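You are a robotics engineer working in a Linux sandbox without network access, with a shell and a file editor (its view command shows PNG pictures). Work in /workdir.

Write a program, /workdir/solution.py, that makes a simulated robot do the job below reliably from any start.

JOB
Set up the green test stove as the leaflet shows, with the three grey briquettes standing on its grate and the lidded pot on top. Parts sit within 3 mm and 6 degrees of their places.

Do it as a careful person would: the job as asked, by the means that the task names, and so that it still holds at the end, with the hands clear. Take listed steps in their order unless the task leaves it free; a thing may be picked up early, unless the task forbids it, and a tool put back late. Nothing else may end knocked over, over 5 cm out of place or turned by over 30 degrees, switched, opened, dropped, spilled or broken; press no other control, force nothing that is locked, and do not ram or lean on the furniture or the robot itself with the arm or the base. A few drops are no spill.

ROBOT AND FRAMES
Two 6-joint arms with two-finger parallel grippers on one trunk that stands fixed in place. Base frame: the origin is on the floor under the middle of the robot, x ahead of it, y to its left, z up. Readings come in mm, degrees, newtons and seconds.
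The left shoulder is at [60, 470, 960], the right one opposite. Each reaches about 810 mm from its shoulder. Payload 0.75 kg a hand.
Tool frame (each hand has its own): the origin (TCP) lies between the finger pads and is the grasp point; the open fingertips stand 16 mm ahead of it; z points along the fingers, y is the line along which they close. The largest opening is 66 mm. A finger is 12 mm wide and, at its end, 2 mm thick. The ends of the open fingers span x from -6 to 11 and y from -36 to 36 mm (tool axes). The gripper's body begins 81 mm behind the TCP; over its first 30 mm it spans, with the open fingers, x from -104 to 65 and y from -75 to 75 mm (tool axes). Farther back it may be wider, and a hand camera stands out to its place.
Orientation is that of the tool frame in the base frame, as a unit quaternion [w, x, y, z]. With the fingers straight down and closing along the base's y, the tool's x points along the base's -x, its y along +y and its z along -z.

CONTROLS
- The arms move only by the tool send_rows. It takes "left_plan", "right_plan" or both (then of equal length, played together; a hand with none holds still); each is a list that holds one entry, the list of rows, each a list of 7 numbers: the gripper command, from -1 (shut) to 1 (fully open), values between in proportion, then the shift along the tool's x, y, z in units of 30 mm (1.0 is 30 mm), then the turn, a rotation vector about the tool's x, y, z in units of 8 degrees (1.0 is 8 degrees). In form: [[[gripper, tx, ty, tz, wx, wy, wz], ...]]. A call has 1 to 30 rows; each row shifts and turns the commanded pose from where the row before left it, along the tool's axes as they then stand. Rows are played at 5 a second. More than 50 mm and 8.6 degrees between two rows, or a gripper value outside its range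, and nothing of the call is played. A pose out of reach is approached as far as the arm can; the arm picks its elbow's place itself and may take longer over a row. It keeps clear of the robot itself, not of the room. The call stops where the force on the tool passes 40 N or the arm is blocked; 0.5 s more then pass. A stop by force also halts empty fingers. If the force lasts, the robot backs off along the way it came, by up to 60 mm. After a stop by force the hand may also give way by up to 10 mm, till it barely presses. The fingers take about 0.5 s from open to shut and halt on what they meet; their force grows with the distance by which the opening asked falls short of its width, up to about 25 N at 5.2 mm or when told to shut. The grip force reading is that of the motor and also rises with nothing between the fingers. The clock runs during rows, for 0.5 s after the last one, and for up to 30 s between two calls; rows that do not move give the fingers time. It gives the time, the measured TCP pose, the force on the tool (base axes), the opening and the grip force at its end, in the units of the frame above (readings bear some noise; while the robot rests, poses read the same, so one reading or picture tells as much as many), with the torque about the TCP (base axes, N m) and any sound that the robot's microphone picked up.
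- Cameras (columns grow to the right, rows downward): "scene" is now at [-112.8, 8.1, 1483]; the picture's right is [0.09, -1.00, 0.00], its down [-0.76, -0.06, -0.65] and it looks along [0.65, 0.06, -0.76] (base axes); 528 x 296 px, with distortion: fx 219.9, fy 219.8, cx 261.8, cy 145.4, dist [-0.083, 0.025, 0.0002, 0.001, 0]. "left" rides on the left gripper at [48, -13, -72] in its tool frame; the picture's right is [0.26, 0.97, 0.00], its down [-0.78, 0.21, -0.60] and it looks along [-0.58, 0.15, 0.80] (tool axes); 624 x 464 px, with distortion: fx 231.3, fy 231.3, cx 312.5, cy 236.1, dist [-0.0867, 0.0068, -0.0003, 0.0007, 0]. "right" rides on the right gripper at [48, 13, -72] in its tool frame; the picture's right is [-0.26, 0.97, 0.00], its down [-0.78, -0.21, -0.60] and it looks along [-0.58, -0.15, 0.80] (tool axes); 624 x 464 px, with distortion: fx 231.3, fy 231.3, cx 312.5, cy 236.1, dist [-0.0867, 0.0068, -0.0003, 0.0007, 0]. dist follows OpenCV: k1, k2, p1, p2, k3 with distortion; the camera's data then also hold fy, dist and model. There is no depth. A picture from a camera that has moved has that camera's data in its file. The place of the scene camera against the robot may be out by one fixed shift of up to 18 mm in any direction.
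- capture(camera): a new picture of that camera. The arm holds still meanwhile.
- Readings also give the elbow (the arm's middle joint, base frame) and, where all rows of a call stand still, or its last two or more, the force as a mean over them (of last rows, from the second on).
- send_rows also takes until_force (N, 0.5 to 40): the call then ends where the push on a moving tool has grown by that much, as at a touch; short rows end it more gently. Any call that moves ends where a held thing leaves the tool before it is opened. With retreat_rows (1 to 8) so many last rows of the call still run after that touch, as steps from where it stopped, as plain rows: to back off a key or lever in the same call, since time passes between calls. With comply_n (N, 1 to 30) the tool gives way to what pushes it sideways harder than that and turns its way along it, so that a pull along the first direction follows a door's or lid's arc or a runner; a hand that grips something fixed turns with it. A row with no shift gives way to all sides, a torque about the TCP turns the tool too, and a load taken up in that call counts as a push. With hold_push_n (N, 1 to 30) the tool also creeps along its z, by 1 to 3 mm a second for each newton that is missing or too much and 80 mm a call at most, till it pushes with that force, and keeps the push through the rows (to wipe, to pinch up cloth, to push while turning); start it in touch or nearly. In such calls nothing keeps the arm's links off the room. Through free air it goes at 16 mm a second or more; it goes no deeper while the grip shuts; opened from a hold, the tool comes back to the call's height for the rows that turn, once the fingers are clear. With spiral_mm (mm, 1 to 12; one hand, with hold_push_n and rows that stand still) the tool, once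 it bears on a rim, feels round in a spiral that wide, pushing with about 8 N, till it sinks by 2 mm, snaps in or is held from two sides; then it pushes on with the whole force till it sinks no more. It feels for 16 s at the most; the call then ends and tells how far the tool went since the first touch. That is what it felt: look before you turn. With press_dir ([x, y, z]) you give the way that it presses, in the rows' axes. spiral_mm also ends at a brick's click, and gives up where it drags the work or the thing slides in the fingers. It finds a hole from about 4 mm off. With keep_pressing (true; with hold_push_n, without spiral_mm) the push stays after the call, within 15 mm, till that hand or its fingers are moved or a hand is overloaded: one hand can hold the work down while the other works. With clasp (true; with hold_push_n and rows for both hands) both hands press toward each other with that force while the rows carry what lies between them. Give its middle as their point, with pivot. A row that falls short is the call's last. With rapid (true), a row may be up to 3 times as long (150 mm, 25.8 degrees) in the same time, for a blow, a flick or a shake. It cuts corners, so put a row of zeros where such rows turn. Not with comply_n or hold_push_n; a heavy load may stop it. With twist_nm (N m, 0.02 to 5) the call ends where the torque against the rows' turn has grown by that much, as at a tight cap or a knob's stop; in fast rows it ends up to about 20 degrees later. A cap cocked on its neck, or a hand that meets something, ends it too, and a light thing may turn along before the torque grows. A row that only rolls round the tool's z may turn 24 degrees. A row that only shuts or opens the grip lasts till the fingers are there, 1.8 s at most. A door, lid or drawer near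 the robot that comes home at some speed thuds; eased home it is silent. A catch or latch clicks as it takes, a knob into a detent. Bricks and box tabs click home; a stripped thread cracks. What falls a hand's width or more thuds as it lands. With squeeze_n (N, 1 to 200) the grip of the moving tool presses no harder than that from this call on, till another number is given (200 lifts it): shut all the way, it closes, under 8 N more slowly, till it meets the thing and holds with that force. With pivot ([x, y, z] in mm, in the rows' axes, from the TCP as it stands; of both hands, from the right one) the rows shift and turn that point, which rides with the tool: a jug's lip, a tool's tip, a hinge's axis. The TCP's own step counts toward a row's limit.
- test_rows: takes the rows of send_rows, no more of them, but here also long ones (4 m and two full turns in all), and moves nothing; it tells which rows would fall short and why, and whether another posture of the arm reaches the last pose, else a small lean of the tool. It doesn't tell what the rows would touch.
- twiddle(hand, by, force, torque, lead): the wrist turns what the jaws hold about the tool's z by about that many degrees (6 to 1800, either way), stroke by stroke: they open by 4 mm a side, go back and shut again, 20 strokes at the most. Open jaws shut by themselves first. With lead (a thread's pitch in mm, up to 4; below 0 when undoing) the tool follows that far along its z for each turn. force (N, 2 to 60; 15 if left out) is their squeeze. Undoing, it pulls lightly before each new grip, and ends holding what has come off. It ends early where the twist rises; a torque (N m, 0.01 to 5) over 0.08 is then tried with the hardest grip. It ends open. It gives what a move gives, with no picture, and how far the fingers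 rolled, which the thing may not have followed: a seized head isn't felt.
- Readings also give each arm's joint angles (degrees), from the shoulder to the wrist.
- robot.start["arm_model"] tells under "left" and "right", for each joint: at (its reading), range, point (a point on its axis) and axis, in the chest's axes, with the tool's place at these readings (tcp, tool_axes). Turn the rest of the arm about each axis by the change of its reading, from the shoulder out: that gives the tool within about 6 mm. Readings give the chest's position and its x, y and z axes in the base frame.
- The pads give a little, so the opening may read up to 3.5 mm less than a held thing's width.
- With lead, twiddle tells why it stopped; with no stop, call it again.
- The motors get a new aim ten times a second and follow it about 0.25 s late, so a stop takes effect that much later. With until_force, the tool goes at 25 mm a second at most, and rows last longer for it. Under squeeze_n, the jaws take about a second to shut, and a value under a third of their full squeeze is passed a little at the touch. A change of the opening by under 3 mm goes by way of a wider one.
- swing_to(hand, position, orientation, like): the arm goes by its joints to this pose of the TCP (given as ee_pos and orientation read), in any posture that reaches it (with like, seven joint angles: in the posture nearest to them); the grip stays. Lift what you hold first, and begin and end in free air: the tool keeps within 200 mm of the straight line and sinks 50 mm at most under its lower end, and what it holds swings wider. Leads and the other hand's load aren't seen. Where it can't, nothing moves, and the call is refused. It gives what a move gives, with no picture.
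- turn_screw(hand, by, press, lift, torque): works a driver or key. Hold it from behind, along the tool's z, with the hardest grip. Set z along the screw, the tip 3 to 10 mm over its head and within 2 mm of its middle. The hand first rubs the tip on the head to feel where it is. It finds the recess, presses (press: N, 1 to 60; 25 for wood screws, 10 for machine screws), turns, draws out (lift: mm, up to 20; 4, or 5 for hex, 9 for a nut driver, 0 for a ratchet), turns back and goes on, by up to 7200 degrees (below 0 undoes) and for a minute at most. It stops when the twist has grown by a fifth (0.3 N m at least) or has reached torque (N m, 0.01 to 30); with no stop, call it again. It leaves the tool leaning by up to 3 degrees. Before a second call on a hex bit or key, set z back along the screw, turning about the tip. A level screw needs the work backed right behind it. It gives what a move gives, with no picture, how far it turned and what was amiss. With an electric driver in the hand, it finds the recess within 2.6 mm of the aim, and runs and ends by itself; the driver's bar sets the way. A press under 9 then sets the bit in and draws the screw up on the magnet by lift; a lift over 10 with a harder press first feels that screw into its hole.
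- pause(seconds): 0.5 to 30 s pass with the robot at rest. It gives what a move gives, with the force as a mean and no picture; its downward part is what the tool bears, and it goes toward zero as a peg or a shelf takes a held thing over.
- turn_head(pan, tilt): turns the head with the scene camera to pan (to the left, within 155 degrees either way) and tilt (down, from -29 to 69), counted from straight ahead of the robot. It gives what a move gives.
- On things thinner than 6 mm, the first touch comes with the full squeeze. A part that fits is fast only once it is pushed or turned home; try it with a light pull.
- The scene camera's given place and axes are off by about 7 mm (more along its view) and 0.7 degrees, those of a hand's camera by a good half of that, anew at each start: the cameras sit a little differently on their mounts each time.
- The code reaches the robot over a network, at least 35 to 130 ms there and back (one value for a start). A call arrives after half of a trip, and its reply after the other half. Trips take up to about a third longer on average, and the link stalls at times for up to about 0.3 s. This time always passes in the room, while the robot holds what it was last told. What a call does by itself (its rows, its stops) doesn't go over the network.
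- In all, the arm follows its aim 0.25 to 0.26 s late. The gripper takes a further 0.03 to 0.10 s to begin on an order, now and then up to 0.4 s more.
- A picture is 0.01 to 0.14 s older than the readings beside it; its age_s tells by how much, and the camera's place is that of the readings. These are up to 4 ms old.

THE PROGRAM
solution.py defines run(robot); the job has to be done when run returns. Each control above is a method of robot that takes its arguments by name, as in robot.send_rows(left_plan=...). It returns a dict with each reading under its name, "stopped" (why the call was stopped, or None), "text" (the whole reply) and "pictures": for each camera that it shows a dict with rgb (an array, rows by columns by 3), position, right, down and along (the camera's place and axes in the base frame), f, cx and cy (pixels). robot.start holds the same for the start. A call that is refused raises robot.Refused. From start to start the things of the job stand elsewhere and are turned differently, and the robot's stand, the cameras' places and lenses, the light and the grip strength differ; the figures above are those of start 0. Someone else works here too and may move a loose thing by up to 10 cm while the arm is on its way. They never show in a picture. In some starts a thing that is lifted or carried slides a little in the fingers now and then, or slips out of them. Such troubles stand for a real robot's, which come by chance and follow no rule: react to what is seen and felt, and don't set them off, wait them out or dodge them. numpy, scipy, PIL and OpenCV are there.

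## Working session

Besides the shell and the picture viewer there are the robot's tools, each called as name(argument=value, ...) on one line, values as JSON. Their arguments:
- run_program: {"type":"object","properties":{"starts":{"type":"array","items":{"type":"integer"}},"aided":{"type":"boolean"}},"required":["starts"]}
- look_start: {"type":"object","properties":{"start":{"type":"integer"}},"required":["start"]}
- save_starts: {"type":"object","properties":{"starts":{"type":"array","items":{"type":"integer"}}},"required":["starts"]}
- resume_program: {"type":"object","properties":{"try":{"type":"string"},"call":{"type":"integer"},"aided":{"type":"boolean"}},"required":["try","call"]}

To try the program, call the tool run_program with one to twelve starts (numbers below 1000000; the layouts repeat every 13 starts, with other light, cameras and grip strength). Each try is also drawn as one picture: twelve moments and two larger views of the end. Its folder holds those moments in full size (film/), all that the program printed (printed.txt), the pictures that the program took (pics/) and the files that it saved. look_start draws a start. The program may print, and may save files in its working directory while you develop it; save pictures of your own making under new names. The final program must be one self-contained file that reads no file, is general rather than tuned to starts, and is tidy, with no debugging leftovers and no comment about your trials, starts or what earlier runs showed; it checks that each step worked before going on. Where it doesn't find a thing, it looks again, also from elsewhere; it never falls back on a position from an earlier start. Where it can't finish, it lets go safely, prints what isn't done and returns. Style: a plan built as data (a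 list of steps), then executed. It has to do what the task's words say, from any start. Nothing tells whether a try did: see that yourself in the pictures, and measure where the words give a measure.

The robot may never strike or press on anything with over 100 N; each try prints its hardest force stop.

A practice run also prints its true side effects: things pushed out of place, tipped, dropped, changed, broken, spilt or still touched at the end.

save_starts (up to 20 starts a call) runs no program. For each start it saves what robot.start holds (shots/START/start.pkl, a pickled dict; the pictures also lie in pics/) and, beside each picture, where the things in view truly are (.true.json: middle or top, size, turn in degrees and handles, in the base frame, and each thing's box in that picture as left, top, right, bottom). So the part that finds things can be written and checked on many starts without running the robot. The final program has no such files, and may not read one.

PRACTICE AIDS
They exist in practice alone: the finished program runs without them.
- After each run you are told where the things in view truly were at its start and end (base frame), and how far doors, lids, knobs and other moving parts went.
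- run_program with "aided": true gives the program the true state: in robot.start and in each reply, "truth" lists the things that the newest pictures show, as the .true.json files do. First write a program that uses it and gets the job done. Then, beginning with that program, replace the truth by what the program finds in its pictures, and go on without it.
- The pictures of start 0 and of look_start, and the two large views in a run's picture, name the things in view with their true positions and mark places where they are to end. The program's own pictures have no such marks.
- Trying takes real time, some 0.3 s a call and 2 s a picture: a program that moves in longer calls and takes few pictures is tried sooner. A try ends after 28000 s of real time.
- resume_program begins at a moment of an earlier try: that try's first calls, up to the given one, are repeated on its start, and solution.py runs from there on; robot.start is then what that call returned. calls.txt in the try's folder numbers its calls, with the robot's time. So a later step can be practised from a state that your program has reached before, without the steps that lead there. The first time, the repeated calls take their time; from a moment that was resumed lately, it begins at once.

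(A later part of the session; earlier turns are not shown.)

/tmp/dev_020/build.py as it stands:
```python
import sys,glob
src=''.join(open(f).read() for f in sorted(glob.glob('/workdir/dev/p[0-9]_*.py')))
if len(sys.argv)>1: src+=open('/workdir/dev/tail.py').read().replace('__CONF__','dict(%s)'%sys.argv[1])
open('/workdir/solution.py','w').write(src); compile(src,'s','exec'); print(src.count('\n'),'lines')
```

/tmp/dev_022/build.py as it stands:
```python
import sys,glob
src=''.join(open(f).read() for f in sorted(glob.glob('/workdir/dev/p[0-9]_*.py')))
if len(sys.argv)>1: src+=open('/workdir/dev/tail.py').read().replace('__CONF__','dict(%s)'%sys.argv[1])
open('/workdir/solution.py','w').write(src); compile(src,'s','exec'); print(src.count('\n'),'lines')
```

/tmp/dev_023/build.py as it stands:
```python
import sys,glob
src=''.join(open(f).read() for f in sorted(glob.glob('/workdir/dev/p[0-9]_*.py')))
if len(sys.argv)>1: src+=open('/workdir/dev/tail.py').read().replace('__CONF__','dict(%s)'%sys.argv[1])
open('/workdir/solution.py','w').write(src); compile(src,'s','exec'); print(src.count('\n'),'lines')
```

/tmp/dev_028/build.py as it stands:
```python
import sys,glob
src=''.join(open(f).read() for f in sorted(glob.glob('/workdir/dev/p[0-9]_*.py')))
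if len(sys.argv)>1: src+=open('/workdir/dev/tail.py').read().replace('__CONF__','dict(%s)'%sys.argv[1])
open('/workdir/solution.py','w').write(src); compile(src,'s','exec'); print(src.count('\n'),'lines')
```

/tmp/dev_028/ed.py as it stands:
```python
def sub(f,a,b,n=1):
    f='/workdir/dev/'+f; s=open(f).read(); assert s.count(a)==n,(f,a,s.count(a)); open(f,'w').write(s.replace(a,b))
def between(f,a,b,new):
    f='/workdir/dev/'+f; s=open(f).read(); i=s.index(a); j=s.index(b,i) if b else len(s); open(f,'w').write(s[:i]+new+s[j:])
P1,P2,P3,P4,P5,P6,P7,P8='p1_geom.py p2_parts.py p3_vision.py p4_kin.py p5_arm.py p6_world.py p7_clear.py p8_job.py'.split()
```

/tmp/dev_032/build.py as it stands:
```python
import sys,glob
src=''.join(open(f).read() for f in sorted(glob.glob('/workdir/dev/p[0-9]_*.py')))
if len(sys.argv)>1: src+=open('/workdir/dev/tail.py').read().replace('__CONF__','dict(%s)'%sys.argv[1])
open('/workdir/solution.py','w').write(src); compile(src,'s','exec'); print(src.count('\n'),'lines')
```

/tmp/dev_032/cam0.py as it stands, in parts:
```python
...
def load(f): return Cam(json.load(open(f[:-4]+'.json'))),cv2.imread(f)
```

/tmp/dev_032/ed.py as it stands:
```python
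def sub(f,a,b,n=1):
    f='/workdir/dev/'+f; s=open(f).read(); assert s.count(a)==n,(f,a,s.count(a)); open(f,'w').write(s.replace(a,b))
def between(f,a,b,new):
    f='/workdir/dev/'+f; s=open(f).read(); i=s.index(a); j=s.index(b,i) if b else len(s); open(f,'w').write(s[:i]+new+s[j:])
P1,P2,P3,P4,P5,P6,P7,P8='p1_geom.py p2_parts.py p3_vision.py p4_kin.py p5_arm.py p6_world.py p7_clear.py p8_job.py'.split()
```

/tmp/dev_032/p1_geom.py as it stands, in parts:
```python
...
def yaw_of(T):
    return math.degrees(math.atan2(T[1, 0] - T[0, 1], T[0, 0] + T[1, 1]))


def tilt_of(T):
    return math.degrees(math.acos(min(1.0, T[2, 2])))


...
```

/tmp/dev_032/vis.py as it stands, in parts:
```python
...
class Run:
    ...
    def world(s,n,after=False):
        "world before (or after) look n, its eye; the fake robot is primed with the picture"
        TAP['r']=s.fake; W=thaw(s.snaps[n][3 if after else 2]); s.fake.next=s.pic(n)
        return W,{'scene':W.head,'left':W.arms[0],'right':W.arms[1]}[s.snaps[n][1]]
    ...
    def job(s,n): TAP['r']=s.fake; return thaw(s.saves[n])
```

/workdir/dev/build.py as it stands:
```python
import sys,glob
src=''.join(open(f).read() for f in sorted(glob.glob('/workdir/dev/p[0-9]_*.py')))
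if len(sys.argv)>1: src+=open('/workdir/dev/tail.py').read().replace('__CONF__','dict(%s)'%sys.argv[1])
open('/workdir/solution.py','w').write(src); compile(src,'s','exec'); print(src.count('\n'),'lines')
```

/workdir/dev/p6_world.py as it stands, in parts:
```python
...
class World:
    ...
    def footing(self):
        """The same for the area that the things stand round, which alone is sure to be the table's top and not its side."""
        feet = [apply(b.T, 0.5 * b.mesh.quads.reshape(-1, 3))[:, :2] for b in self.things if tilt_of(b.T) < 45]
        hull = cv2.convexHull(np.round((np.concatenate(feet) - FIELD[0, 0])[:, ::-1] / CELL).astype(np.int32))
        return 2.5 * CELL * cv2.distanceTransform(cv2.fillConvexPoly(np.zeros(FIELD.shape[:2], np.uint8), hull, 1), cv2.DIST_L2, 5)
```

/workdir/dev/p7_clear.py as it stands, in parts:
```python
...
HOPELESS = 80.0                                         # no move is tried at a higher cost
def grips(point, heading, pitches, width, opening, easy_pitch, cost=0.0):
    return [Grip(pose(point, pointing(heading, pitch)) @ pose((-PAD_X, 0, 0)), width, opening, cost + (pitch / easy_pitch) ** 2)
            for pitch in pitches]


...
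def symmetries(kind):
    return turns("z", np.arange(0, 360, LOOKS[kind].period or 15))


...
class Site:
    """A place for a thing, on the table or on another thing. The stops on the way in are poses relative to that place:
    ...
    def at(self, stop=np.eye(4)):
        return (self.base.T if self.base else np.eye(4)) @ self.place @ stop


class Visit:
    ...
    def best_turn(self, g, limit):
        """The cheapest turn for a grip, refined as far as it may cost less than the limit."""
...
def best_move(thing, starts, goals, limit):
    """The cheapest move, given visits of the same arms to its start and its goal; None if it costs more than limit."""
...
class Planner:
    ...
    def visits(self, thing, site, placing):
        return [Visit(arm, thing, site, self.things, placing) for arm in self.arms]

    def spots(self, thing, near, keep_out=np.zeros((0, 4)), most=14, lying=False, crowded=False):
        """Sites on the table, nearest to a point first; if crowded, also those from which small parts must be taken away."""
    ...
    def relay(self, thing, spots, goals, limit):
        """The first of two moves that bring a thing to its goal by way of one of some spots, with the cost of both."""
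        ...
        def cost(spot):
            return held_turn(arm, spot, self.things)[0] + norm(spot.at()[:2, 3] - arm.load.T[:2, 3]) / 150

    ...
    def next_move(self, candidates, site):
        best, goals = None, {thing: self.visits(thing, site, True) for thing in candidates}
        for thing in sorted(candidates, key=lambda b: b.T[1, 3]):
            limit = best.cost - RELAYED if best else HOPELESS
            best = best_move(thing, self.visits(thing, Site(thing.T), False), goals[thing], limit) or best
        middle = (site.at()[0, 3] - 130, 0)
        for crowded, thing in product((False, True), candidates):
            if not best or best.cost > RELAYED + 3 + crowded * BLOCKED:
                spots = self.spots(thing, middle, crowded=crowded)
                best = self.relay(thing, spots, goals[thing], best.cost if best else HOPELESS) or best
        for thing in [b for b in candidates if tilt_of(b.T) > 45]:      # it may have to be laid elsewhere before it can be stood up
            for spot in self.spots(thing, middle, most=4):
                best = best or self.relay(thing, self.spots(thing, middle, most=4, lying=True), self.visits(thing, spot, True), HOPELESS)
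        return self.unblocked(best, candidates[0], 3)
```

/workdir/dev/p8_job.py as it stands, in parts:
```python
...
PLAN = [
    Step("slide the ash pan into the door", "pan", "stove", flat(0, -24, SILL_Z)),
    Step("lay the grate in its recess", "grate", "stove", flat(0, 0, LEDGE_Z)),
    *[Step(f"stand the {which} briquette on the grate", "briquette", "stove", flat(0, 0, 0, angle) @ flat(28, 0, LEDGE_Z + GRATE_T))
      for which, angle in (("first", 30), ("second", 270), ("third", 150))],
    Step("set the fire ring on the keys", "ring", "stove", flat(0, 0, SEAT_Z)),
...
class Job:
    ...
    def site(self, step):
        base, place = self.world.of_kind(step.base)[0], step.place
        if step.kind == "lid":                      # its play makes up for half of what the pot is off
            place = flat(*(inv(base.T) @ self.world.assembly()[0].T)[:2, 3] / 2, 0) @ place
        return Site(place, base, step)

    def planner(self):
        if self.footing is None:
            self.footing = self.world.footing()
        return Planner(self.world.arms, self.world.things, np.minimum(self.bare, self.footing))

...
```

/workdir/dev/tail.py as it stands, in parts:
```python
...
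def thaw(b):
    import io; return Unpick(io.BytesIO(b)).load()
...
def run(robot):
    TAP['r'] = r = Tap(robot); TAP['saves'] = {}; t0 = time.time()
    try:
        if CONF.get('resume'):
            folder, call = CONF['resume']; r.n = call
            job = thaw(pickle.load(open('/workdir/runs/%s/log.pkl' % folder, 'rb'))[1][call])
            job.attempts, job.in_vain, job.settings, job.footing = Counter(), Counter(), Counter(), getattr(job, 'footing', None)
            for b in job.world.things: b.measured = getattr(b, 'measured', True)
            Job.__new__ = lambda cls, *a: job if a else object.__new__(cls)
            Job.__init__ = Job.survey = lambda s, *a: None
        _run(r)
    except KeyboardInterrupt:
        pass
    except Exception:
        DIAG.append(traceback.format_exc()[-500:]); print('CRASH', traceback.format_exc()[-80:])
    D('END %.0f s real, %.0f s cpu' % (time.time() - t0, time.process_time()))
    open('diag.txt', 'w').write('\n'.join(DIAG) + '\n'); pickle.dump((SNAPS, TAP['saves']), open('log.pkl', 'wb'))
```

```bash
cd /workdir && grep -n "STEP\|again\|TROUBLE" runs/032_start59/diag.txt | sed -n 1,40p; python3 dev/build.py "resume=('032_start59',367)" && tail -3 solution.py | cut -c1-100; cat dev/sum.py | head -40
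```

```text
6:  13   55 STEP slide the ash pan into the door
28:  51  137   again
68: 100  226 STEP lay the grate in its recess
91: 131  286 STEP stand the first briquette on the grate
110: 160  330 STEP stand the second briquette on the grate
140: 204  405 STEP stand the third briquette on the grate
159: 232  446   again
188: 277  522 STEP set the fire ring on the keys
207: 307  574   again
227: 338  630 STEP set the first pot rest in its notch
247: 367  683 STEP set the second pot rest in its notch
254: 378  704 TROUBLE the rest slipped out
255: 378  704   again
274: 402  755 TROUBLE the rest is not where it was
275: 402  755   again
287: 417  781   again
317: 468  864 TROUBLE the rest does not go in
318: 468  864 STEP set the fire ring on the keys
333: 492  916 TROUBLE not found: ring
334: 492  916   again
345: 514  967 TROUBLE not found: ring
346: 514  967   again
347: 515  970 TROUBLE not found: ring
348: 515  970   again
349: 515  970 TROUBLE not found: ring
350: 515  970   again
351: 515  970 TROUBLE not found: ring
352: 515  970   again
353: 515  970 TROUBLE not found: ring
354: 515  970   again
355: 515  970 TROUBLE not found: ring
356: 515  970   again
357: 515  970 TROUBLE not found: ring
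358: 515  970   again
359: 515  970 TROUBLE not found: ring
360: 515  970   again
361: 515  970 TROUBLE not found: ring
362: 515  970 TROUBLE could not set the fire ring on the keys
2047 lines
        DIAG.append(traceback.format_exc()[-500:]); print('CRASH', traceback.format_exc()[-80:])
    D('END %.0f s real, %.0f s cpu' % (time.time() - t0, time.process_time()))
    open('diag.txt', 'w').write('\n'.join(DIAG) + '\n'); pickle.dump((SNAPS, TAP['saves']), open('lo
import sys,glob,re,collections
for d in sorted(glob.glob('/workdir/runs/%s_*'%sys.argv[1]),key=lambda d:int(re.findall(r'start(\d+)',d)[0])):
    try: L=open(d+'/diag.txt').read().split('\n')
    except OSError: print(d,'no diag'); continue
    n=int(re.findall(r'start(\d+)',d)[0]); o=''; ev=[]
    for l in L:
        w=l.split()
        if len(w)<3: continue
        if w[2]=='PICK': o+=' '+w[3][:2]+(re.findall(r'(left|right) pitch',l)[0][0].upper())+re.findall(r'pitch (\d+)',l)[0]+('' if 'goal' in l else '>')
        if w[2]=='insert' and w[3]!='table': o+='+' if w[4]=='True' else '-'
        if w[2]=='PUT' and 'true' in l: o+='%.1f'%float(re.findall(r'true \[ *([\d.]+)',l)[0])
        if w[2] in('TROUBLE','TRUTH','REGAIN','FORGET','STOPPED','SOUND'): ev.append(w[0]+' '+' '.join(w[2:])[:70].replace('TROUBLE the','!').replace('stopped in row','row').replace('the force on the tool passed its limit at','')); o+=w[2][0].lower() if w[2]!='TROUBLE' else '!'
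    print('%d(L%d)'%(n,n%13),o,'|',' '.join(L[-2].split()[:4]), 'CRASH' if 'Traceback' in '\n'.join(L) else '')
    if len(sys.argv)>2:
        for e in ev[:int(sys.argv[2])]: print('      ',e)
```

resume_program(try="032_start59", call=367, aided=true)

```text
start 59: the program ran to its end; ended at 803 s after 50 calls; force stops 0; side effects: none; picture: runs/034_start59/film.png
truly, at the start (base frame, mm): silver ash pan middle [342.0, -214.0, 764.0], turned -8.0 degrees; black grate middle [481.0, 282.0, 774.0], turned -86.0 degrees; grey test briquette middle [430.0, -217.0, 783.0], turned 13.0 degrees; grey test briquette middle [362.0, -47.0, 783.0], turned 25.0 degrees; grey test briquette middle [510.0, -292.0, 783.0], turned 115.0 degrees; clay fire ring middle [470.0, -90.0, 787.0], turned -90.0 degrees; black pot rest middle [309.0, 291.0, 770.0], turned 1.0 degrees; black pot rest middle [382.0, 263.0, 770.0], turned 166.0 degrees; black pot rest middle [290.0, 188.0, 770.0], turned 79.0 degrees; silver test pot middle [686.0, 189.0, 780.0], turned -96.0 degrees; silver pot lid middle [632.0, -233.0, 768.0], turned -1.0 degrees; green stove body middle [450.0, 100.0, 785.0], turned -45.0 degrees; pink serving spoon middle [647.0, 37.0, 757.0], turned 166.0 degrees
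truly, at the end (base frame, mm): silver ash pan middle [432.0, 82.0, 770.0], turned -45.0 degrees; black grate middle [449.0, 100.0, 824.0], turned 169.0 degrees; grey test briquette middle [443.0, 128.0, 839.0], turned 8.0 degrees; grey test briquette middle [479.0, 93.0, 839.0], turned 120.0 degrees; grey test briquette middle [430.0, 80.0, 839.0], turned 45.0 degrees; clay fire ring middle [450.0, 100.0, 849.0], turned -44.0 degrees; black pot rest middle [391.0, 114.0, 885.0], turned -14.0 degrees; black pot rest middle [384.0, 283.0, 758.0], turned 174.0 degrees; black pot rest middle [491.0, 142.0, 885.0], turned 46.0 degrees; silver test pot middle [686.0, 189.0, 780.0], turned -96.0 degrees; silver pot lid middle [632.0, -233.0, 768.0], turned -1.0 degrees; stove leaflet middle [424.0, 565.0, 883.0], turned -90.0 degrees
set the second pot rest in its notch: the rest slipped out
set the third pot rest in its notch: no way was found to move the rest
set the third pot rest in its notch: no way was found to move the rest
set the third pot rest in its notch: no way was found to move the rest
set the third pot rest in its notch: no way was found to move the rest
set the third pot rest in its notch: no way was found to move the rest
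set the third pot rest in its notch: no way was found to move the rest
set the third pot rest in its notch: no way was found to move the rest
set the third pot rest in its notch: no way was found to move the rest
set the third pot rest in its notch: no way was found to move the rest
set the third pot rest in its notch: no way was found to move the rest
set the third pot rest in its notch: no way was found to move the rest
set the third pot rest in its notch: no way was found to move the rest
set the third pot rest in its notch: no way was found to move the rest
set the third pot rest in its notch: no way was found to move the rest
set the third pot rest in its notch: no way was found to move the rest
set the third pot rest in its notch: no way was found to move the rest
could not set the third pot rest in its notch
not done: set the third pot rest in its notch
not done: set the pot on the rests
not done: put the lid on the pot
```

```bash
cd /workdir && cut -c1-170 runs/034_start59/diag.txt | head -60; ls runs/034_start59/pics | tail -12; cat dev/vis.py | head -70
```

```text
 367    0 STEP set the second pot rest in its notch
 367    0 PICK rest [375.5 268.9 749.4] left pitch 0 w 16 cost 3.5 to goal
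 370  692   jaws 34 -> 34.0
 371  692   look left st60 le69 ri61 po91 re89 re87
 373  694   look left st65 le76 po86 re87 re77
 377  701   jaws 0 -> 15.0
 378  701   look left st73 le65 po89 re88 re80
 379  704 TROUBLE the rest slipped out
 379  704   again
 380  705 STOPPED stopped (left hand): the held thing left the tool; the commanded pose is no [110, 100]
 382  707   jaws 22 -> 22.1
 382  707 REGAIN rest [376.1 269.1 750. ]
 382  707 FORGET rest [376.1 269.1 750. ] 0.80 231
 385  713   jaws 66 -> 65.6
 386  713 TRUTH black pot rest [384.0, 283.0, 758.0] 174.0 tilt 90
 386  713   look left st74 le64 ri90 po90 br62 re79 re80
 386  713   found re(379,309,-5,lying) missing ()
 388  723   look left st71 le85 po91 re81 re87
 388  723 STANCE 90 -> 90
 388  723 PICK rest [301.4 297.2 749.5] left pitch 10 w 16 cost 2.3 to goal
 391  728   jaws 34 -> 33.7
 392  728   look left st70 le90 pa83 po100 re84 re90
 394  731   look left st80 le87 po100 re86 re88
 397  736   jaws 0 -> 15.0
 398  736   look left st71 le98 re88 re82
 399  739   weight rest 12.5
 400  739   look left st71 le81 ri90 pa91 br47 RE88 re100 | slid [-0.  0.  0. -0. -0. -0.] tilt 0.6 true 1
 402  744   look left st63 ri81 pa92 po85 br47 br55 RE68 re83 | slid [-0. -0.  0.  0. -0. -0.] tilt 0.5 true 1 off [-0.  -0.3 61.3]
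 404  747   look left st69 ri85 pa96 li97 po86 gr57 br44! br80 re92 RE70 re86 | slid [-0. -0.  0. -0. -0. -0.] tilt 7.7 true 8 off [-0.3 -5.4 30.6]
 408  754     aim [-0.  -4.6 11.1] at [-0.5 -3.6 12.9] q [25. 81.]
 409  756     aim [ 0.  -4.6  3.1] at [-1.1 -4.   6.5] q [26. 82.]
 410  758     aim [0.  3.4 2.6] at [-0.3 -0.9  2.6] q [27. 81.]
 411  761     aim [ 0.  1. -5.] at [-0.8  1.9 -2.7] q [23. 88.]
 412  761   look left st64 le88 ri74 pa100 li95 br58 RE70 re84 | slid [-0. -0.  0. -0. -0. -0.] tilt 0.3 true 0 off [-1.   1.5 -2.3]
 412  761   insert rest True [-1.   1.5 -2.3]
 414  764   jaws 26 -> 25.8
 416  766   look left st61 ri77 pa96 po90 br61 br68 br41! re98 re81 re87
 416  766 PUT rest [ 1.3 -0.2  0.1] true [ 0.7 -0.3  0. ] tilt 0 fwd/left bel [ 0.3 -1.3] true [-0.2 -0.7]
 416  766 STEP set the third pot rest in its notch
 416  766 TROUBLE no way was found to move the rest
 416  766   again
 416  766 TROUBLE no way was found to move the rest
 416  766   again
 416  766 TROUBLE no way was found to move the rest
 416  766   again
 416  766 TROUBLE no way was found to move the rest
 416  766   again
 416  766 TROUBLE no way was found to move the rest
 416  766   again
 416  766 TROUBLE no way was found to move the rest
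 416  766   again
 416  766 TROUBLE no way was found to move the rest
 416  766   again
 416  766 TROUBLE no way was found to move the rest
 416  766   again
 416  766 TROUBLE no way was found to move the rest
 416  766   again
 416  766 TROUBLE no way was found to move the rest
 416  766   again
 416  766 TROUBLE no way was found to move the rest
444_left.json
444_left.png
446_left.json
446_left.png
448_left.json
448_left.png
450_left.json
450_left.png
459_left.json
459_left.png
463_left.json
463_left.png
import sys,os,json,pickle,glob,time
D='/workdir/dev'
for f in sorted(glob.glob(D+'/p[1-9]_*.py')): exec(compile(open(f).read(),f,'exec'))
JOINT_SIGN = {'left': np.array([-1, 1, 1, -1, 1, -1]), 'right': np.ones(6)}
np.set_printoptions(precision=2,suppress=True,linewidth=170)
def picture(f):
    d=json.load(open(f[:-4]+'.json')); d['rgb']=cv2.imread(f)[:,:,::-1].copy(); return d
def overlay(v,bodies,others=(),pad=12,size=400,flip=True,whole=False,dots=True):
    pts=[]
    for e in v.edges(bodies,others):
        if not len(e.points): continue
        m=v.measure(e,3); err=v.residuals(e,*m[:2])[0]
        pts+=[(uv,(0,255,0) if abs(r)<1 and w>0 else (0,255,255) if w>0 else (255,0,255)) for uv,r,w in zip(v.pixels(v.rays(apply(e.body.T,e.points))),err,m[2])]
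    uv=np.array([p for p,_ in pts]) if pts and not whole else np.array([[0,0],v.rgb.shape[1::-1]])
    c=(uv.min(0)+uv.max(0))/2; s=size/((uv.max(0)-uv.min(0)).max()+2*pad)
    k=-s if flip else s
    M=np.array([[k,0,size/2-k*c[0]],[0,k,size/2-k*c[1]]])
    im=(255*(v.rgb[:,:,::-1]/255)**0.7); im[v.free<1]=im[v.free<1]*0.7+(50,20,0)
    im=cv2.warpAffine(im.astype(np.uint8),M,(size,size),flags=cv2.INTER_CUBIC)
    for p,col in pts*dots: cv2.circle(im,tuple(int(x) for x in np.round((M@np.r_[p,1])*16)),16,col,-1,cv2.LINE_AA,4)
    return im
def sheet(ims,cols,out='pics/m.png'):
    ims=list(ims)
    while len(ims)%cols: ims.append(np.zeros_like(ims[0]))
    cv2.imwrite(out,np.vstack([np.hstack(ims[i:i+cols]) for i in range(0,len(ims),cols)]))
def label(im,t): cv2.putText(im,t,(3,14),0,0.45,(0,255,255),1,cv2.LINE_AA); return im

def qR(q): return Rotation.from_quat([q[1],q[2],q[3],q[0]]).as_matrix()
def jq(r,h): return np.array(r[h+'_joint angles'])[[0,1,3,4,5,6]]*JOINT_SIGN[h]
def rT(r,h): return pose(r[h+'_ee_pos'],qR(r[h+'_orientation']))
KIND={'silver ash pan':'pan','black grate':'grate','grey test briquette':'briquette','clay fire ring':'ring','black pot rest':'rest','silver test pot':'pot','silver pot lid':'lid','green stove body':'stove'}
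KIND['stove leaflet']='leaflet'
def true_bodies(tr):
    tr={(t['name'],round(t['centre'][0]/20),round(t['centre'][1]/20)):t for t in tr}.values()
    return [Body(KIND[t['name']],flat(*t['centre'][:2],t['foot_top_z'][0],t['yaw']+(90 if 'leaf' in t['name'] else 0))) for t in tr if t['name'] in KIND]
class Fake:
    def __init__(s,start): s.start=start; s.next=None
    def capture(s,camera): return {'pictures':{camera:s.next}}
def survey_logs():
    for f in sorted(glob.glob('runs/01[13]_*/log.pkl')):
        LOG,st,sc,E=pickle.load(open(f,'rb')); yield f[5:-8],LOG,st,sc

_t=open(D+'/tail.py').read(); TAP={'r':None}
exec(_t[_t.index('class Unpick'):_t.index('def freeze')]); exec(_t[_t.index('def thaw'):_t.index('def wrapm')])
class Run:
    def __init__(s,name):
        s.dir=glob.glob('/workdir/runs/%s*'%name)[0]; sn,s.saves=pickle.load(open(s.dir+'/log.pkl','rb')); s.snaps={x[0]:x for x in sn}; s.fake=Fake(None)
    def pic(s,n):
        fs=sorted(glob.glob(s.dir+'/pics/*.png'),key=lambda f:int(os.path.basename(f).split('_')[0])); f=fs[sorted(s.snaps).index(n)-len(s.snaps)]
        assert s.snaps[n][1] in f; return picture(f)
    def world(s,n,after=False):
        "world before (or after) look n, its eye; the fake robot is primed with the picture"
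        TAP['r']=s.fake; W=thaw(s.snaps[n][3 if after else 2]); s.fake.next=s.pic(n)
        return W,{'scene':W.head,'left':W.arms[0],'right':W.arms[1]}[s.snaps[n][1]]
    def view(s,n):
        W,e=s.world(n,True); 
        if e is not W.head: e.checks=0
        return W,W.picture(e)
    def job(s,n): TAP['r']=s.fake; return thaw(s.saves[n])
```

```bash
cd /workdir && cat dev/t11.py; cat > dev/t14.py <<'EOF'
exec(open('/workdir/dev/vis.py').read())
R=Run('034_start59'); j=R.job(416); w=j.world
for b in w.things: print(b.kind,b.T[:3,3],'%.0f tilt %.0f'%(yaw_of(b.T),tilt_of(b.T)), b.step and b.step.words[:25])
th=[b for b in w.things if b.kind=='rest' and not b.step][0]
print(th.T)
P=j.planner()
for v in P.visits(th,Site(th.T),False):
    print(v.arm.side)
    for g in range(len(v.grips)):
        c0=v.cost[g].min()
        if np.isfinite(c0):
            k=v.best_turn(g,np.inf)
            print(g,'w',v.grips[g].width,'%.1f -> %.1f'%(c0,v.cost[g,k]), [b.kind for b in v.checked.get((g,k),[[]])[0]], (th.T@symmetries('rest')[k]@v.grips[g].T)[:3,2])
EOF
OMP_NUM_THREADS=1 python3 dev/t14.py; cat dev/p4_kin.py
```

```text
exec(open('dev/t5.py').read().split("if __name__")[0])
kind=sys.argv[1]; rng=np.random.default_rng(int(sys.argv[2]))
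for trial in range(int(sys.argv[3])):
    n=rng.integers(13); W=World(Fake(st)); S,B=layout(n); t=time.time()
    for step in PLAN:
        if step.kind==kind: break
        b=[b for b in B if b.kind==step.kind and not b.step][0]; b.T=[x for x in B if x.kind==step.base][0].T@step.place; b.step=step
    b=[b for b in B if b.kind==kind][rng.integers(3)]; bare=bare_of(S,B)
    while True:
        p=b.T[:2,3]+rng.normal(0,50,2); T=flat(*p,750,rng.uniform(0,360))@FALLEN[kind]
        if all(room(placed(BALLS[kind],T),x.kind,x.T)>-3 for x in B if x is not b) and bare[tuple(np.clip(((p-FIELD[0,0])/CELL).astype(int),0,150))]>15: break
    b.T=T; o='%d (%.0f,%.0f,%.0f) gap %.0f'%(n,*p,yaw_of(T),min(room(placed(BALLS[kind],T),x.kind,x.T) for x in B if x is not b))
    site=Site(step.place,[b for b in B if b.kind==step.base][0],step)
    for att in range(4):
        try: m=Planner(W.arms,B,bare).next_move([b],site)
        except Trouble: o+=' NONE'; break
        o+=' %s:%s%.0f/%.0f'%(m.thing.kind[:2],m.arm.side[0].upper(),tilt_of(m.grip.T@np.diag([1,1,-1,1])),m.cost)+('' if m.site.step else '>(%.0f,%.0f)'%tuple(m.site.at()[:2,3])+"_"*(tilt_of(m.site.at())>45))
        m.thing.T=m.site.at(); m.thing.step=m.site.step
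        if m.site.step: break
    print(o,'%.0fs'%(time.time()-t),flush=True)
stove [444.43 105.61 749.86] -45 tilt 0 None
leaflet [416.95 570.97 750.01] 0 tilt 0 None
ring [444.8  106.3  812.93] -44 tilt 0 set the fire ring on the 
pan [427.7   88.79 756.09] -44 tilt 0 slide the ash pan into th
lid [ 627.88 -226.44  749.86] 3 tilt 0 None
pot [679.72 196.32 750.02] 85 tilt 0 None
grate [443.64 105.87 800.94] -45 tilt 0 lay the grate in its rece
briquette [436.86 133.72 806.45] 105 tilt 0 stand the third briquette
briquette [424.66  85.52 806.39] -135 tilt 0 stand the second briquett
briquette [473.23  98.78 805.95] -16 tilt 0 stand the first briquette
rest [485.97 148.51 865.67] 46 tilt 0 set the first pot rest in
rest [386.37 119.86 866.13] 166 tilt 0 set the second pot rest i
rest [379.28 308.97 757.78] -6 tilt 90 None
[[  0.99  -0.    -0.11 379.28]
 [ -0.11  -0.    -0.99 308.97]
 [  0.     1.    -0.   757.78]
 [  0.     0.     0.     1.  ]]
left
0 w 15.8 1.7 -> inf [] [-0.4   0.92 -0.  ]
1 w 15.8 2.3 -> inf [] [-0.24  0.97 -0.  ]
5 w 15.8 2.3 -> inf [] [0.44 0.9  0.  ]
6 w 15.8 1.7 -> inf [] [0.59 0.81 0.  ]
7 w 15.8 1.5 -> inf [] [0.72 0.69 0.  ]
8 w 15.8 1.4 -> inf [] [0.83 0.56 0.  ]
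9 w 15.8 1.5 -> inf [] [0.92 0.4  0.  ]
10 w 38 2.2 -> inf [] [ 0.09  0.86 -0.5 ]
11 w 38 2.7 -> inf [] [ 0.1   0.93 -0.34]
12 w 38 4.3 -> inf [] [ 0.11  0.98 -0.17]
14 w 38 2.6 -> inf [] [0.11 0.98 0.17]
15 w 38 0.8 -> inf [] [0.1  0.93 0.34]
16 w 38 0.2 -> inf [] [0.09 0.86 0.5 ]
17 w 38 0.1 -> inf [] [0.08 0.76 0.64]
18 w 38 0.1 -> inf [] [0.07 0.64 0.77]
19 w 38 0.1 -> inf [] [0.05 0.5  0.87]
20 w 37.5 0.7 -> inf [] [-0.08 -0.76 -0.64]
21 w 37.5 0.6 -> inf [] [-0.07 -0.64 -0.77]
22 w 37.5 0.5 -> inf [] [-0.05 -0.5  -0.87]
23 w 37.5 0.2 -> inf [] [-0.03 -0.26 -0.97]
24 w 37.5 0.2 -> inf [] [ 0.  0. -1.]
25 w 37.5 0.7 -> inf [] [ 0.03  0.26 -0.97]
26 w 37.5 1.4 -> inf [] [ 0.05  0.5  -0.87]
27 w 37.5 1.7 -> inf [] [ 0.07  0.64 -0.77]
28 w 37.5 2.0 -> inf [] [ 0.08  0.76 -0.64]
29 w 37.5 0.1 -> inf [] [ 0.08  0.76 -0.64]
30 w 37.5 0.1 -> inf [] [ 0.07  0.64 -0.77]
31 w 37.5 0.1 -> inf [] [ 0.05  0.5  -0.87]
32 w 37.5 0.0 -> inf [] [ 0.03  0.26 -0.97]
33 w 37.5 0.1 -> inf [] [ 0.  0. -1.]
34 w 37.5 0.2 -> inf [] [-0.03 -0.26 -0.97]
35 w 37.5 0.6 -> inf [] [-0.05 -0.5  -0.87]
36 w 37.5 1.2 -> inf [] [-0.07 -0.64 -0.77]
37 w 37.5 1.9 -> inf [] [-0.08 -0.76 -0.64]
38 w 40 0.7 -> inf [] [-0.76  0.08 -0.64]
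39 w 40 0.4 -> inf [] [-0.64  0.07 -0.77]
40 w 40 1.6 -> inf [] [-0.5   0.05 -0.87]
41 w 40 2.6 -> inf [] [-0.26  0.03 -0.97]
42 w 40 0.2 -> inf [] [ 0.  0. -1.]
43 w 40 1.0 -> inf [] [ 0.26 -0.03 -0.97]
44 w 40 3.7 -> inf [] [ 0.5  -0.05 -0.87]
45 w 40 5.9 -> 8.6 [] [ 0.64 -0.07 -0.77]
47 w 40 3.8 -> inf [] [ 0.76 -0.08 -0.64]
48 w 40 3.1 -> 5.7 [] [ 0.64 -0.07 -0.77]
49 w 40 3.2 -> inf [] [ 0.5  -0.05 -0.87]
50 w 40 1.5 -> inf [] [ 0.26 -0.03 -0.97]
51 w 40 1.6 -> inf [] [ 0.  0. -1.]
52 w 40 2.2 -> inf [] [-0.26  0.03 -0.97]
53 w 40 2.5 -> inf [] [-0.5   0.05 -0.87]
54 w 40 2.6 -> inf [] [-0.64  0.07 -0.77]
55 w 40 3.0 -> inf [] [-0.76  0.08 -0.64]
right


# ---------------------------------------------------------------- the arm's geometry

UPPER, CRANK, FORE, WRIST = 300.0, 59.5, 300.0, 199.7
SHOULDER = {"left": np.array([60.0, 470.0, 960.0]), "right": np.array([60.0, -470.0, 960.0])}
JOINT_LOW = np.array([-170, -95, 24, -150, 10, -170])
JOINT_HIGH = np.array([170, 71.3, 165, 150, 120, 170])


def turns(axis, degrees, offset=(0, 0, 0)):
    """Poses turned about y or z by an angle or by each of an array of angles."""
    c, s = np.cos(np.radians(degrees)), np.sin(np.radians(degrees))
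    a, b = (0, 1) if axis == "z" else (2, 0)
    T = np.tile(pose(offset), np.shape(degrees) + (1, 1))
    T[..., a, a], T[..., a, b], T[..., b, a], T[..., b, b] = c, -s, s, c
    return T


def links(side, q):
    """The frames after each joint, the last of them at the TCP."""
    T, frames = pose(SHOULDER[side]), []
    offsets = [(0, 0, 0), (0, 0, 0), (CRANK, 0, UPPER), (0, 0, FORE), (0, 0, 0), (0, 0, WRIST)]
    for axis, angle, offset in zip("zyyzyz", np.moveaxis(q, -1, 0), offsets):
        T = T @ turns(axis, angle, offset)
        frames.append(T)
    return frames


def joints(side, T):
    """The joint angles (elbow up) for a pose or a stack of poses; NaN where it is out of reach."""
    R = T[..., :3, :3]
    w = T[..., :3, 3] - WRIST * R[..., :, 2] - SHOULDER[side]
    out, upper, crank = np.hypot(w[..., 0], w[..., 1]), math.hypot(UPPER, CRANK), math.atan2(CRANK, UPPER)
    cos = (out ** 2 + w[..., 2] ** 2 - upper ** 2 - FORE ** 2) / (2 * upper * FORE)
    bend = np.arccos(np.where(np.abs(cos) <= 1, cos, np.nan))
    lean = np.arctan2(out, w[..., 2]) - np.arctan2(FORE * np.sin(bend), upper + FORE * np.cos(bend))
    q1, q2, q3 = np.degrees([np.arctan2(w[..., 1], w[..., 0]), lean - crank, bend + crank])
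    W = np.swapaxes(turns("z", q1) @ turns("y", q2 + q3), -1, -2)[..., :3, :3] @ R
    wrist = np.degrees([np.arctan2(W[..., 1, 2], W[..., 0, 2]), np.arccos(np.clip(W[..., 2, 2], -1, 1)),
                        np.arctan2(W[..., 2, 1], -W[..., 2, 0])])
    return np.stack([q1, q2, q3, *wrist], -1)


def drag(q, weight=0.0):
    """The force (N) that the joints' friction reads as; it grows with the load and as the elbow straightens."""
    return (17.5 + 4000 * weight) / np.sin(np.radians(np.clip(q[..., 2] - 11.2, 10, 90)))


def strain(q, weight=0.0):
    """A cost that grows as joints near their limits and the arm stretches, and is infinite out of reach."""
    room = np.nan_to_num(np.minimum(q - JOINT_LOW, JOINT_HIGH - q), nan=-1)
    cost = 3 * (np.maximum(1 - room / (20, 18, 22, 60, 20, 50), 0) ** 2).sum(-1) + ((q[..., 3] / 90) ** 2 + (q[..., 5] / 250) ** 2)
    cost += (np.maximum(drag(q, weight) - 23, 0) / 6.5) ** 2
    return np.where(room.min(-1) > 2, cost, np.inf)


def pointing(heading, pitch=0.0):
    """Fingers down, then leant by pitch so that they point toward the heading; they close across it."""
    return rot("z", heading) @ rot("y", -pitch) @ np.diag([-1.0, 1.0, -1.0])
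```

```bash
cd /workdir && cat >> dev/t14.py <<'EOF'
print('-----')
step=[s for s in PLAN if s.kind=='rest'][2]; site=j.site(step)
middle=(site.at()[0,3]-130,0)
up=list(P.spots(th,middle,most=4)); ly=list(P.spots(th,middle,most=4,lying=True))
print(len(up),len(ly),{tuple(s.at()[:2,3]) for s in up},{tuple(s.at()[:2,3].round()) for s in ly})
starts=P.visits(th,Site(th.T),False)
for s in ly[:24]:
    f=best_move(th,starts,P.visits(th,s,True),HOPELESS)
    c=[best_move(th,P.visits(th,s,False),P.visits(th,u,True),HOPELESS) for u in up[:6]]
    g=best_move(th,P.visits(th,s,False),P.visits(th,site,True),HOPELESS)
    print(s.at()[:2,3],'%.0f'%yaw_of(s.at()),f and '%.1f'%f.cost,[x and round(x.cost,1) for x in c],g and g.cost)
EOF
OMP_NUM_THREADS=1 python3 dev/t14.py | sed -n '/-----/,$p'
```

```text
-----
19 32 {(np.float64(490.0), np.float64(5.0)), (np.float64(465.0), np.float64(-15.0)), (np.float64(445.0), np.float64(10.0)), (np.float64(480.0), np.float64(-45.0))} {(np.float64(500.0), np.float64(-38.0)), (np.float64(465.0), np.float64(-8.0)), (np.float64(472.0), np.float64(10.0)), (np.float64(475.0), np.float64(-0.0)), (np.float64(495.0), np.float64(-25.0)), (np.float64(458.0), np.float64(-35.0)), (np.float64(507.0), np.float64(-45.0)), (np.float64(435.0), np.float64(0.0)), (np.float64(510.0), np.float64(-55.0)), (np.float64(485.0), np.float64(-8.0)), (np.float64(473.0), np.float64(-65.0)), (np.float64(465.0), np.float64(-42.0)), (np.float64(470.0), np.float64(-55.0)), (np.float64(500.0), np.float64(-72.0)), (np.float64(492.0), np.float64(-15.0)), (np.float64(480.0), np.float64(-38.0)), (np.float64(455.0), np.float64(-25.0)), (np.float64(485.0), np.float64(-42.0)), (np.float64(480.0), np.float64(-72.0)), (np.float64(458.0), np.float64(-15.0)), (np.float64(490.0), np.float64(-35.0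)), (np.float64(473.0), np.float64(-45.0)), (np.float64(475.0), np.float64(-5.0)), (np.float64(490.0), np.float64(-75.0)), (np.float64(507.0), np.float64(-65.0)), (np.float64(502.0), np.float64(15.0)), (np.float64(465.0), np.float64(5.0)), (np.float64(495.0), np.float64(-12.0)), (np.float64(492.0), np.float64(-35.0)), (np.float64(475.0), np.float64(-45.0)), (np.float64(475.0), np.float64(22.0)), (np.float64(468.0), np.float64(-5.0))}
[435.   0.] 90 None [None, None, None, None, None, None] None
[475.  -0.] -90 None [None, None, None, None, None, None] None
[472.32  10.  ] -60 None [np.float64(9.6), np.float64(8.8), np.float64(18.8), None, None, np.float64(10.2)] 15.383713184327979
[475.  -5.] 0 None [np.float64(7.6), np.float64(6.7), np.float64(16.8), None, None, np.float64(7.9)] 12.676982888334889
[465.    -7.68] 30 None [np.float64(32.8), np.float64(31.9), None, None, None, np.float64(35.6)] 37.70277451801341
[457.68 -15.  ] 60 None [None, None, None, None, None, None] None
[455. -25.] 90 None [None, None, None, None, None, None] None
[457.68 -35.  ] 120 None [None, None, None, None, None, None] None
[465.   -42.32] 150 None [None, None, None, None, None, None] None
[475. -45.] 180 None [None, None, None, None, None, None] None
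[485.   -42.32] -150 None [None, None, None, None, None, None] None
[492.32 -35.  ] -120 None [None, None, None, None, None, None] None
[495. -25.] -90 None [None, None, None, None, None, None] None
[492.32 -15.  ] -60 None [np.float64(8.7), np.float64(7.9), np.float64(18.1), None, None, np.float64(9.3)] 12.813084086213914
[485.    -7.68] -30 None [np.float64(8.9), np.float64(8.1), np.float64(18.4), None, None, np.float64(9.5)] 12.544559356747783
[475.    22.32] 30 None [None, None, None, None, None, None] None
[465.   5.] 90 None [None, None, None, None, None, None] None
[467.68  -5.  ] 120 None [None, None, None, None, None, None] None
[495.   -12.32] -150 None [None, None, None, None, None, None] None
[502.32  15.  ] -60 None [None, None, None, None, None, None] None
[490. -35.] 0 None [np.float64(7.6), np.float64(6.8), np.float64(16.8), None, None, np.float64(7.9)] 12.69179671462022
[480.   -37.68] 30 None [np.float64(19.4), np.float64(18.5), np.float64(28.9), None, None, np.float64(20.0)] 25.1264405576158
[472.68 -45.  ] 60 None [None, None, None, None, None, None] None
[470. -55.] 90 None [None, None, None, None, None, None] None
```

```bash
cd /workdir && cat > /tmp/e.py <<'EOF'
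exec(open('dev/ed.py').read())
sub(P7,'''            for spot in self.spots(thing, middle, most=4):
                best = best or self.relay(thing, self.spots(thing, middle, most=4, lying=True), self.visits(thing, spot, True), HOPELESS)
''','''            for onward in [site, *self.spots(thing, middle, most=2)]:
                best = best or self.relay(thing, self.spots(thing, middle, lying=True), self.visits(thing, onward, True), HOPELESS)
''')
sub('tail.py','''            job = thaw(pickle.load(open('/workdir/runs/%s/log.pkl' % folder, 'rb'))[1][call])
            job.attempts, job.in_vain, job.settings, job.footing = Counter(), Counter(), Counter(), getattr(job, 'footing', None)
''','''            saves = pickle.load(open('/workdir/runs/%s/log.pkl' % folder, 'rb'))[1]; job = thaw(saves[call])
            job.attempts, job.in_vain, job.settings = Counter(), Counter(), Counter()
            if getattr(job, 'footing', None) is None: job.footing = thaw(saves[min(saves)]).world.footing()
''')
EOF
python3 /tmp/e.py; cat > dev/t14.py <<'EOF'
exec(open('/workdir/dev/vis.py').read())
R=Run('034_start59'); j=R.job(416); w=j.world
R0=Run('032_start59'); j.footing=R0.job(min(R0.saves)).world.footing()
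th=[b for b in w.things if b.kind=='rest' and not b.step][0]
step=[s for s in PLAN if s.kind=='rest'][2]; site=j.site(step)
for i in range(3):
    t=time.time(); m=j.planner().next_move([th],site)
    print(m.thing.kind,m.arm.side,m.cost,m.site.at()[:3,3],yaw_of(m.site.at()),tilt_of(m.site.at()),m.site.step is not None,time.time()-t)
    m.thing.T=m.site.at()
    if m.site.step: break
EOF
OMP_NUM_THREADS=1 python3 dev/t14.py
```

```text
rest left 29.53558587286366 [395.  -10.  757.9] 0.0 89.99999999999999 False 14.486586093902588
rest right 12.754922946996972 [461.24  48.14 866.18] -74.28617229587815 0.09055992762126037 True 0.9435234069824219
```

```bash
cd /workdir && python3 dev/build.py "resume=('032_start59',367)"
```

```text
2048 lines
```

resume_program(try="032_start59", call=367, aided=true)

```text
start 59: the program ran to its end; ended at 993 s after 181 calls; force stops 0; side effects: none; picture: runs/035_start59/film.png
truly, at the start (base frame, mm): silver ash pan middle [342.0, -214.0, 764.0], turned -8.0 degrees; black grate middle [481.0, 282.0, 774.0], turned -86.0 degrees; grey test briquette middle [430.0, -217.0, 783.0], turned 13.0 degrees; grey test briquette middle [362.0, -47.0, 783.0], turned 25.0 degrees; grey test briquette middle [510.0, -292.0, 783.0], turned 115.0 degrees; clay fire ring middle [470.0, -90.0, 787.0], turned -90.0 degrees; black pot rest middle [309.0, 291.0, 770.0], turned 1.0 degrees; black pot rest middle [382.0, 263.0, 770.0], turned 166.0 degrees; black pot rest middle [290.0, 188.0, 770.0], turned 79.0 degrees; silver test pot middle [686.0, 189.0, 780.0], turned -96.0 degrees; silver pot lid middle [632.0, -233.0, 768.0], turned -1.0 degrees; green stove body middle [450.0, 100.0, 785.0], turned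 -45.0 degrees; pink serving spoon middle [647.0, 37.0, 757.0], turned 166.0 degrees
truly, at the end (base frame, mm): silver ash pan middle [432.0, 82.0, 770.0], turned -45.0 degrees; black grate middle [449.0, 100.0, 824.0], turned 169.0 degrees; grey test briquette middle [443.0, 128.0, 839.0], turned 8.0 degrees; grey test briquette middle [430.0, 80.0, 839.0], turned 45.0 degrees; clay fire ring middle [450.0, 100.0, 849.0], turned -44.0 degrees; black pot rest middle [467.0, 42.0, 885.0], turned -74.0 degrees; black pot rest middle [390.0, 115.0, 885.0], turned 166.0 degrees; black pot rest middle [491.0, 142.0, 885.0], turned 46.0 degrees; silver test pot middle [449.0, 99.0, 935.0], turned 135.0 degrees; silver pot lid middle [449.0, 99.0, 976.0], turned 43.0 degrees; stove leaflet middle [424.0, 565.0, 883.0], turned -90.0 degrees
set the pot on the rests: the pot slipped out
```

```bash
cd /workdir && grep -v "  aim\|jaws\|weight" runs/035_start59/diag.txt | cut -c1-190
```

```text
 367    0 STEP set the second pot rest in its notch
 367    0 PICK rest [375.5 268.9 749.4] left pitch 0 w 16 cost 3.5 to goal
 371  692   look left st61 le67 ri61 po92 re94 re83
 373  694   look left st76 le76 po86 re86 re77
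 377  699   look left st67 le72 po90 re90 re76
 379  703   look left st60 le69 ri80 po93 br97 br64 re90 RE77 | slid [-0.  0. -0. -0. -0. -0.] tilt 0.0 true 1
 381  708   look left st70 ri85 pa96 po95 br50 re100 re89 RE69 | slid [ 0.  0.  0. -0.  0. -0.] tilt 0.2 true 1 off [ 0.2 -0.2 62.8]
 383  711   look left st76 ri86 pa100 li96 po89 br50 br18! re91 re95 RE76 | slid [ 0.  0.  0. -0.  0. -0.] tilt 7.9 true 7 off [ 0.  -5.2 30.6]
 390  723   look left st64 le77 ri75 pa96 li91 po83 br45 br57 re87 RE80 | slid [ 0.  0.  0. -0.  0. -0.] tilt 0.2 true 0 off [-0.4  1.3 -1.9]
 390  723   insert rest True [-0.4  1.3 -1.9]
 394  728   look left st74 ri86 pa100 po89 gr51 br56 br62 br36! re82 re90 re76
 394  728 PUT rest [ 1.3 -0.2  0.6] true [ 1.4 -0.3  0. ] tilt 0 fwd/left bel [-0.2 -1.2] true [-1.4  0. ]
 394  728 STEP set the third pot rest in its notch
 394  728 PICK rest [301.6 297.1 749.5] left pitch 20 w 16 cost 4.5 to goal
 398  737   look left st70 le89 pa100 re86 re39!
 400  740   look left st81 le80 re85
 405  746   look left st88 le95 re92
 407  750   look left st73 le72 ri71 pa96 RE94 re80 | slid [-0.7  0.  -0.4  0.2 -0.7 -0.2] tilt 0.5 true 0
 409  757   look left ri92 po70 gr42! br76 br60 RE83 | slid [-0.7  0.1 -0.4  0.2 -0.7 -0.2] tilt 0.2 true 1 off [ 1.6 -0.7 62.9]
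 411  760   look left ri89 li100 po64 gr48 br60 br51 re32! RE82 | slid [-0.8  0.1 -0.3  0.2 -0.7 -0.2] tilt 7.8 true 8 off [ 0.3 -5.  31.6]
 420  774   look left ri90 li99 po79 gr51 br59 br55 re93 RE67 | slid [-0.8  0.1 -0.3  0.2 -0.7 -0.2] tilt 0.6 true 0 off [ 1.6  1.4 -2.1]
 420  774   insert rest True [ 1.6  1.4 -2.1]
 424  780   look left ri88 li93 po71 gr50 br59 br54 re72
 424  780 PUT rest [ 1.5 -0.4  0.7] true [ 0.4 -0.3  0. ] tilt 0 fwd/left bel [0.3 1.4] true [0.  0.4]
 424  780 STEP set the pot on the rests
 424  780 PICK pot [679.8 196.  750.1] left pitch 35 w 2 cost 7.4 to goal
 428  786   look left li87 po87
 430  789 TRUTH starch lump [965.0, 272.0, 753.0] -170.0 tilt 0
 430  789 TRUTH charcoal lump [989.0, 208.0, 753.0] 90.0 tilt 0
 430  789   look left li83 po87
 434  794   unsure pot 88
 434  794   look left li82 po75
 435  798 STOPPED stopped in row 13 (left hand): the held thing left the tool; the commanded  [57, 100]
 435  798 TROUBLE the pot slipped out
 435  798   again
 438  801 REGAIN pot [678.2 198.  750. ]
 438  801 FORGET pot [678.2 198.  750. ] 0.75 154
 442  806 TRUTH silver test pot [615.0, 158.0, 780.0] 168.0 tilt 0
 442  806   look left st46
 442  806   sure pot 169
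 442  806   found po(610,165,169) missing ()
 442  806 PICK pot [610.  165.4 750. ] left pitch 20 w 2 cost 2.5 to goal
 446  813   look left po94
 448  816   look left po89
 452  821   unsure pot 168
 452  821   look left po86
 454  825   look left PO82 | slid [ 0. -0.  0.  0. -0. -0.] tilt 0.5 true 1
 456  829   look left st40! le100 ri87 br86 re92 PO83 | slid [ 0.  0. -0. -0.  0. -0.] tilt 0.4 true 1 off [ 0.1 -0.7 45.1]
 458  832   look left st87 le100 ri91 br80 re97 PO83 | slid [ 0.  0. -0. -0.  0. -0.] tilt 0.1 true 0 off [-0.1  0.1 12.7]
 461  836   look left st81 le100 ri83 br39! re96 PO82 | slid [ 0.  0. -0. -0.  0. -0.] tilt 0.1 true 0 off [-0.1 -0.4  1.2]
 461  836   insert pot True [-0.1 -0.4  1.2]
 465  841   sure pot -45
 465  841   look left le100 ri91 re98 po93
 465  841 PUT pot [ 0.7 -0.1  0.5] true [ 1.4 -0.8  0. ] tilt 0 fwd/left bel [ 0.5 -0.4] true [-0.3 -1.4]
 465  841   again
 465  841 MEASURE  po [ 0.5 -0.4] true [-1. -1.]
 469  849   look left st62 ri82 pa100 br72 re95 re64 po71
 469  849    sees  po [ 0.1 -0.8] true [-1. -1.]
 474  864   look right st63 ri60 pa72 li97 br65 re86 re81 po74
 474  864    sees  po [-0.  -0.9] true [-1. -1.]
 474  864 MEASURED ok
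 474  864 STEP put the lid on the pot
 475  867 PICK lid [ 626.  -228.5  749.8] right pitch 20 w 22 cost 7.2 to [330. -75. 750.]
 479  874   look right li90
 481  876   look right li92
 486  882   look right li98
 488  885   look right LI95 | slid [ 0. -0. -0. -0. -0. -0.] tilt 0.3 true 0
 490  890   look right st67 ri76 LI95 re72 po73 | slid [-0.  0.  0.  0.  0.  0.] tilt 0.4 true 0 off [ 0.1 -2.1 82.8]
 492  892   look right st82 ri92 LI96 re67 po78 | slid [-0.  0.  0.  0.  0.  0.] tilt 0.2 true 0 off [ 0.1 -1.4 44.8]
 494  895   look right st57 ri76 LI95 re84 po79 | slid [-0.  0.  0.  0. -0.  0.] tilt 0.2 true 0 off [-0.3 -1.2 16. ]
 500  902   look right st65 ri92 LI97 re75 | slid [-0.  0.  0.  0. -0.  0.] tilt 0.3 true 0 off [0.6 0.2 0.1]
 500  902   insert table True [0.6 0.2 0.1]
 504  907   look right st79 ri100 pa65 li91 re83 re82 po84
 504  907 PUT lid [0.9 0.1 0.1] 
 504  907   again
 504  907 PICK lid [330.8 -75.4 750.1] left pitch 20 w 22 cost 1.0 to goal
 511  926   look left st70 pa82 li89
 513  929   look left st61 pa86 li91
 519  936   look left li98
 521  940   look left st62 pa76 LI99 | slid [ 0.  0. -0. -0. -0. -0.] tilt 0.2 true 0
 523  944   look left LI90 po57 | slid [ 0.  0. -0.  0.  0.  0.] tilt 0.1 true 0 off [ 0.5 -0.1 41.8]
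 525  947   look left pa76 LI93 po78 | slid [ 0.  0. -0.  0.  0.  0.] tilt 0.2 true 1 off [ 1.1 -0.3 14.8]
 533  957   look left LI95 po95 | slid [ 0.  0. -0.  0.  0.  0.] tilt 0.3 true 1 off [0.3 0.5 2.2]
 533  957   insert lid True [0.3 0.5 2.2]
 537  962   look left li91
 537  962 PUT lid [ 0.9 -0.   0.1] true [0.6 1.  0. ] tilt 0 fwd/left bel [0.3 0.9] true [ 0.4 -0.4]
 537  962   again
 537  962 MEASURE  li [ 0.6 -0.5] true [-1. -1.] po [-0.2 -1.3] true [-1. -1.]
 541  969   look left st61 ri74 pa100 li96 br88 re85 re70 po76
 541  969    sees  li [ 0.5 -0.8] true [-1. -1.] po [-0.1 -1.2] true [-1. -1.]
 546  984   look right st64 ri56 pa71 li93 br80 re84 re80 po87
 546  984    sees  li [ 0.1 -0.7] true [-1. -1.] po [-0.1 -1. ] true [-1. -1.]
 546  984 MEASURED ok
 548  993 END 442 s real, 27 s cpu
```

```bash
cd /workdir && python3 dev/build.py ""
```

```text
2048 lines
```

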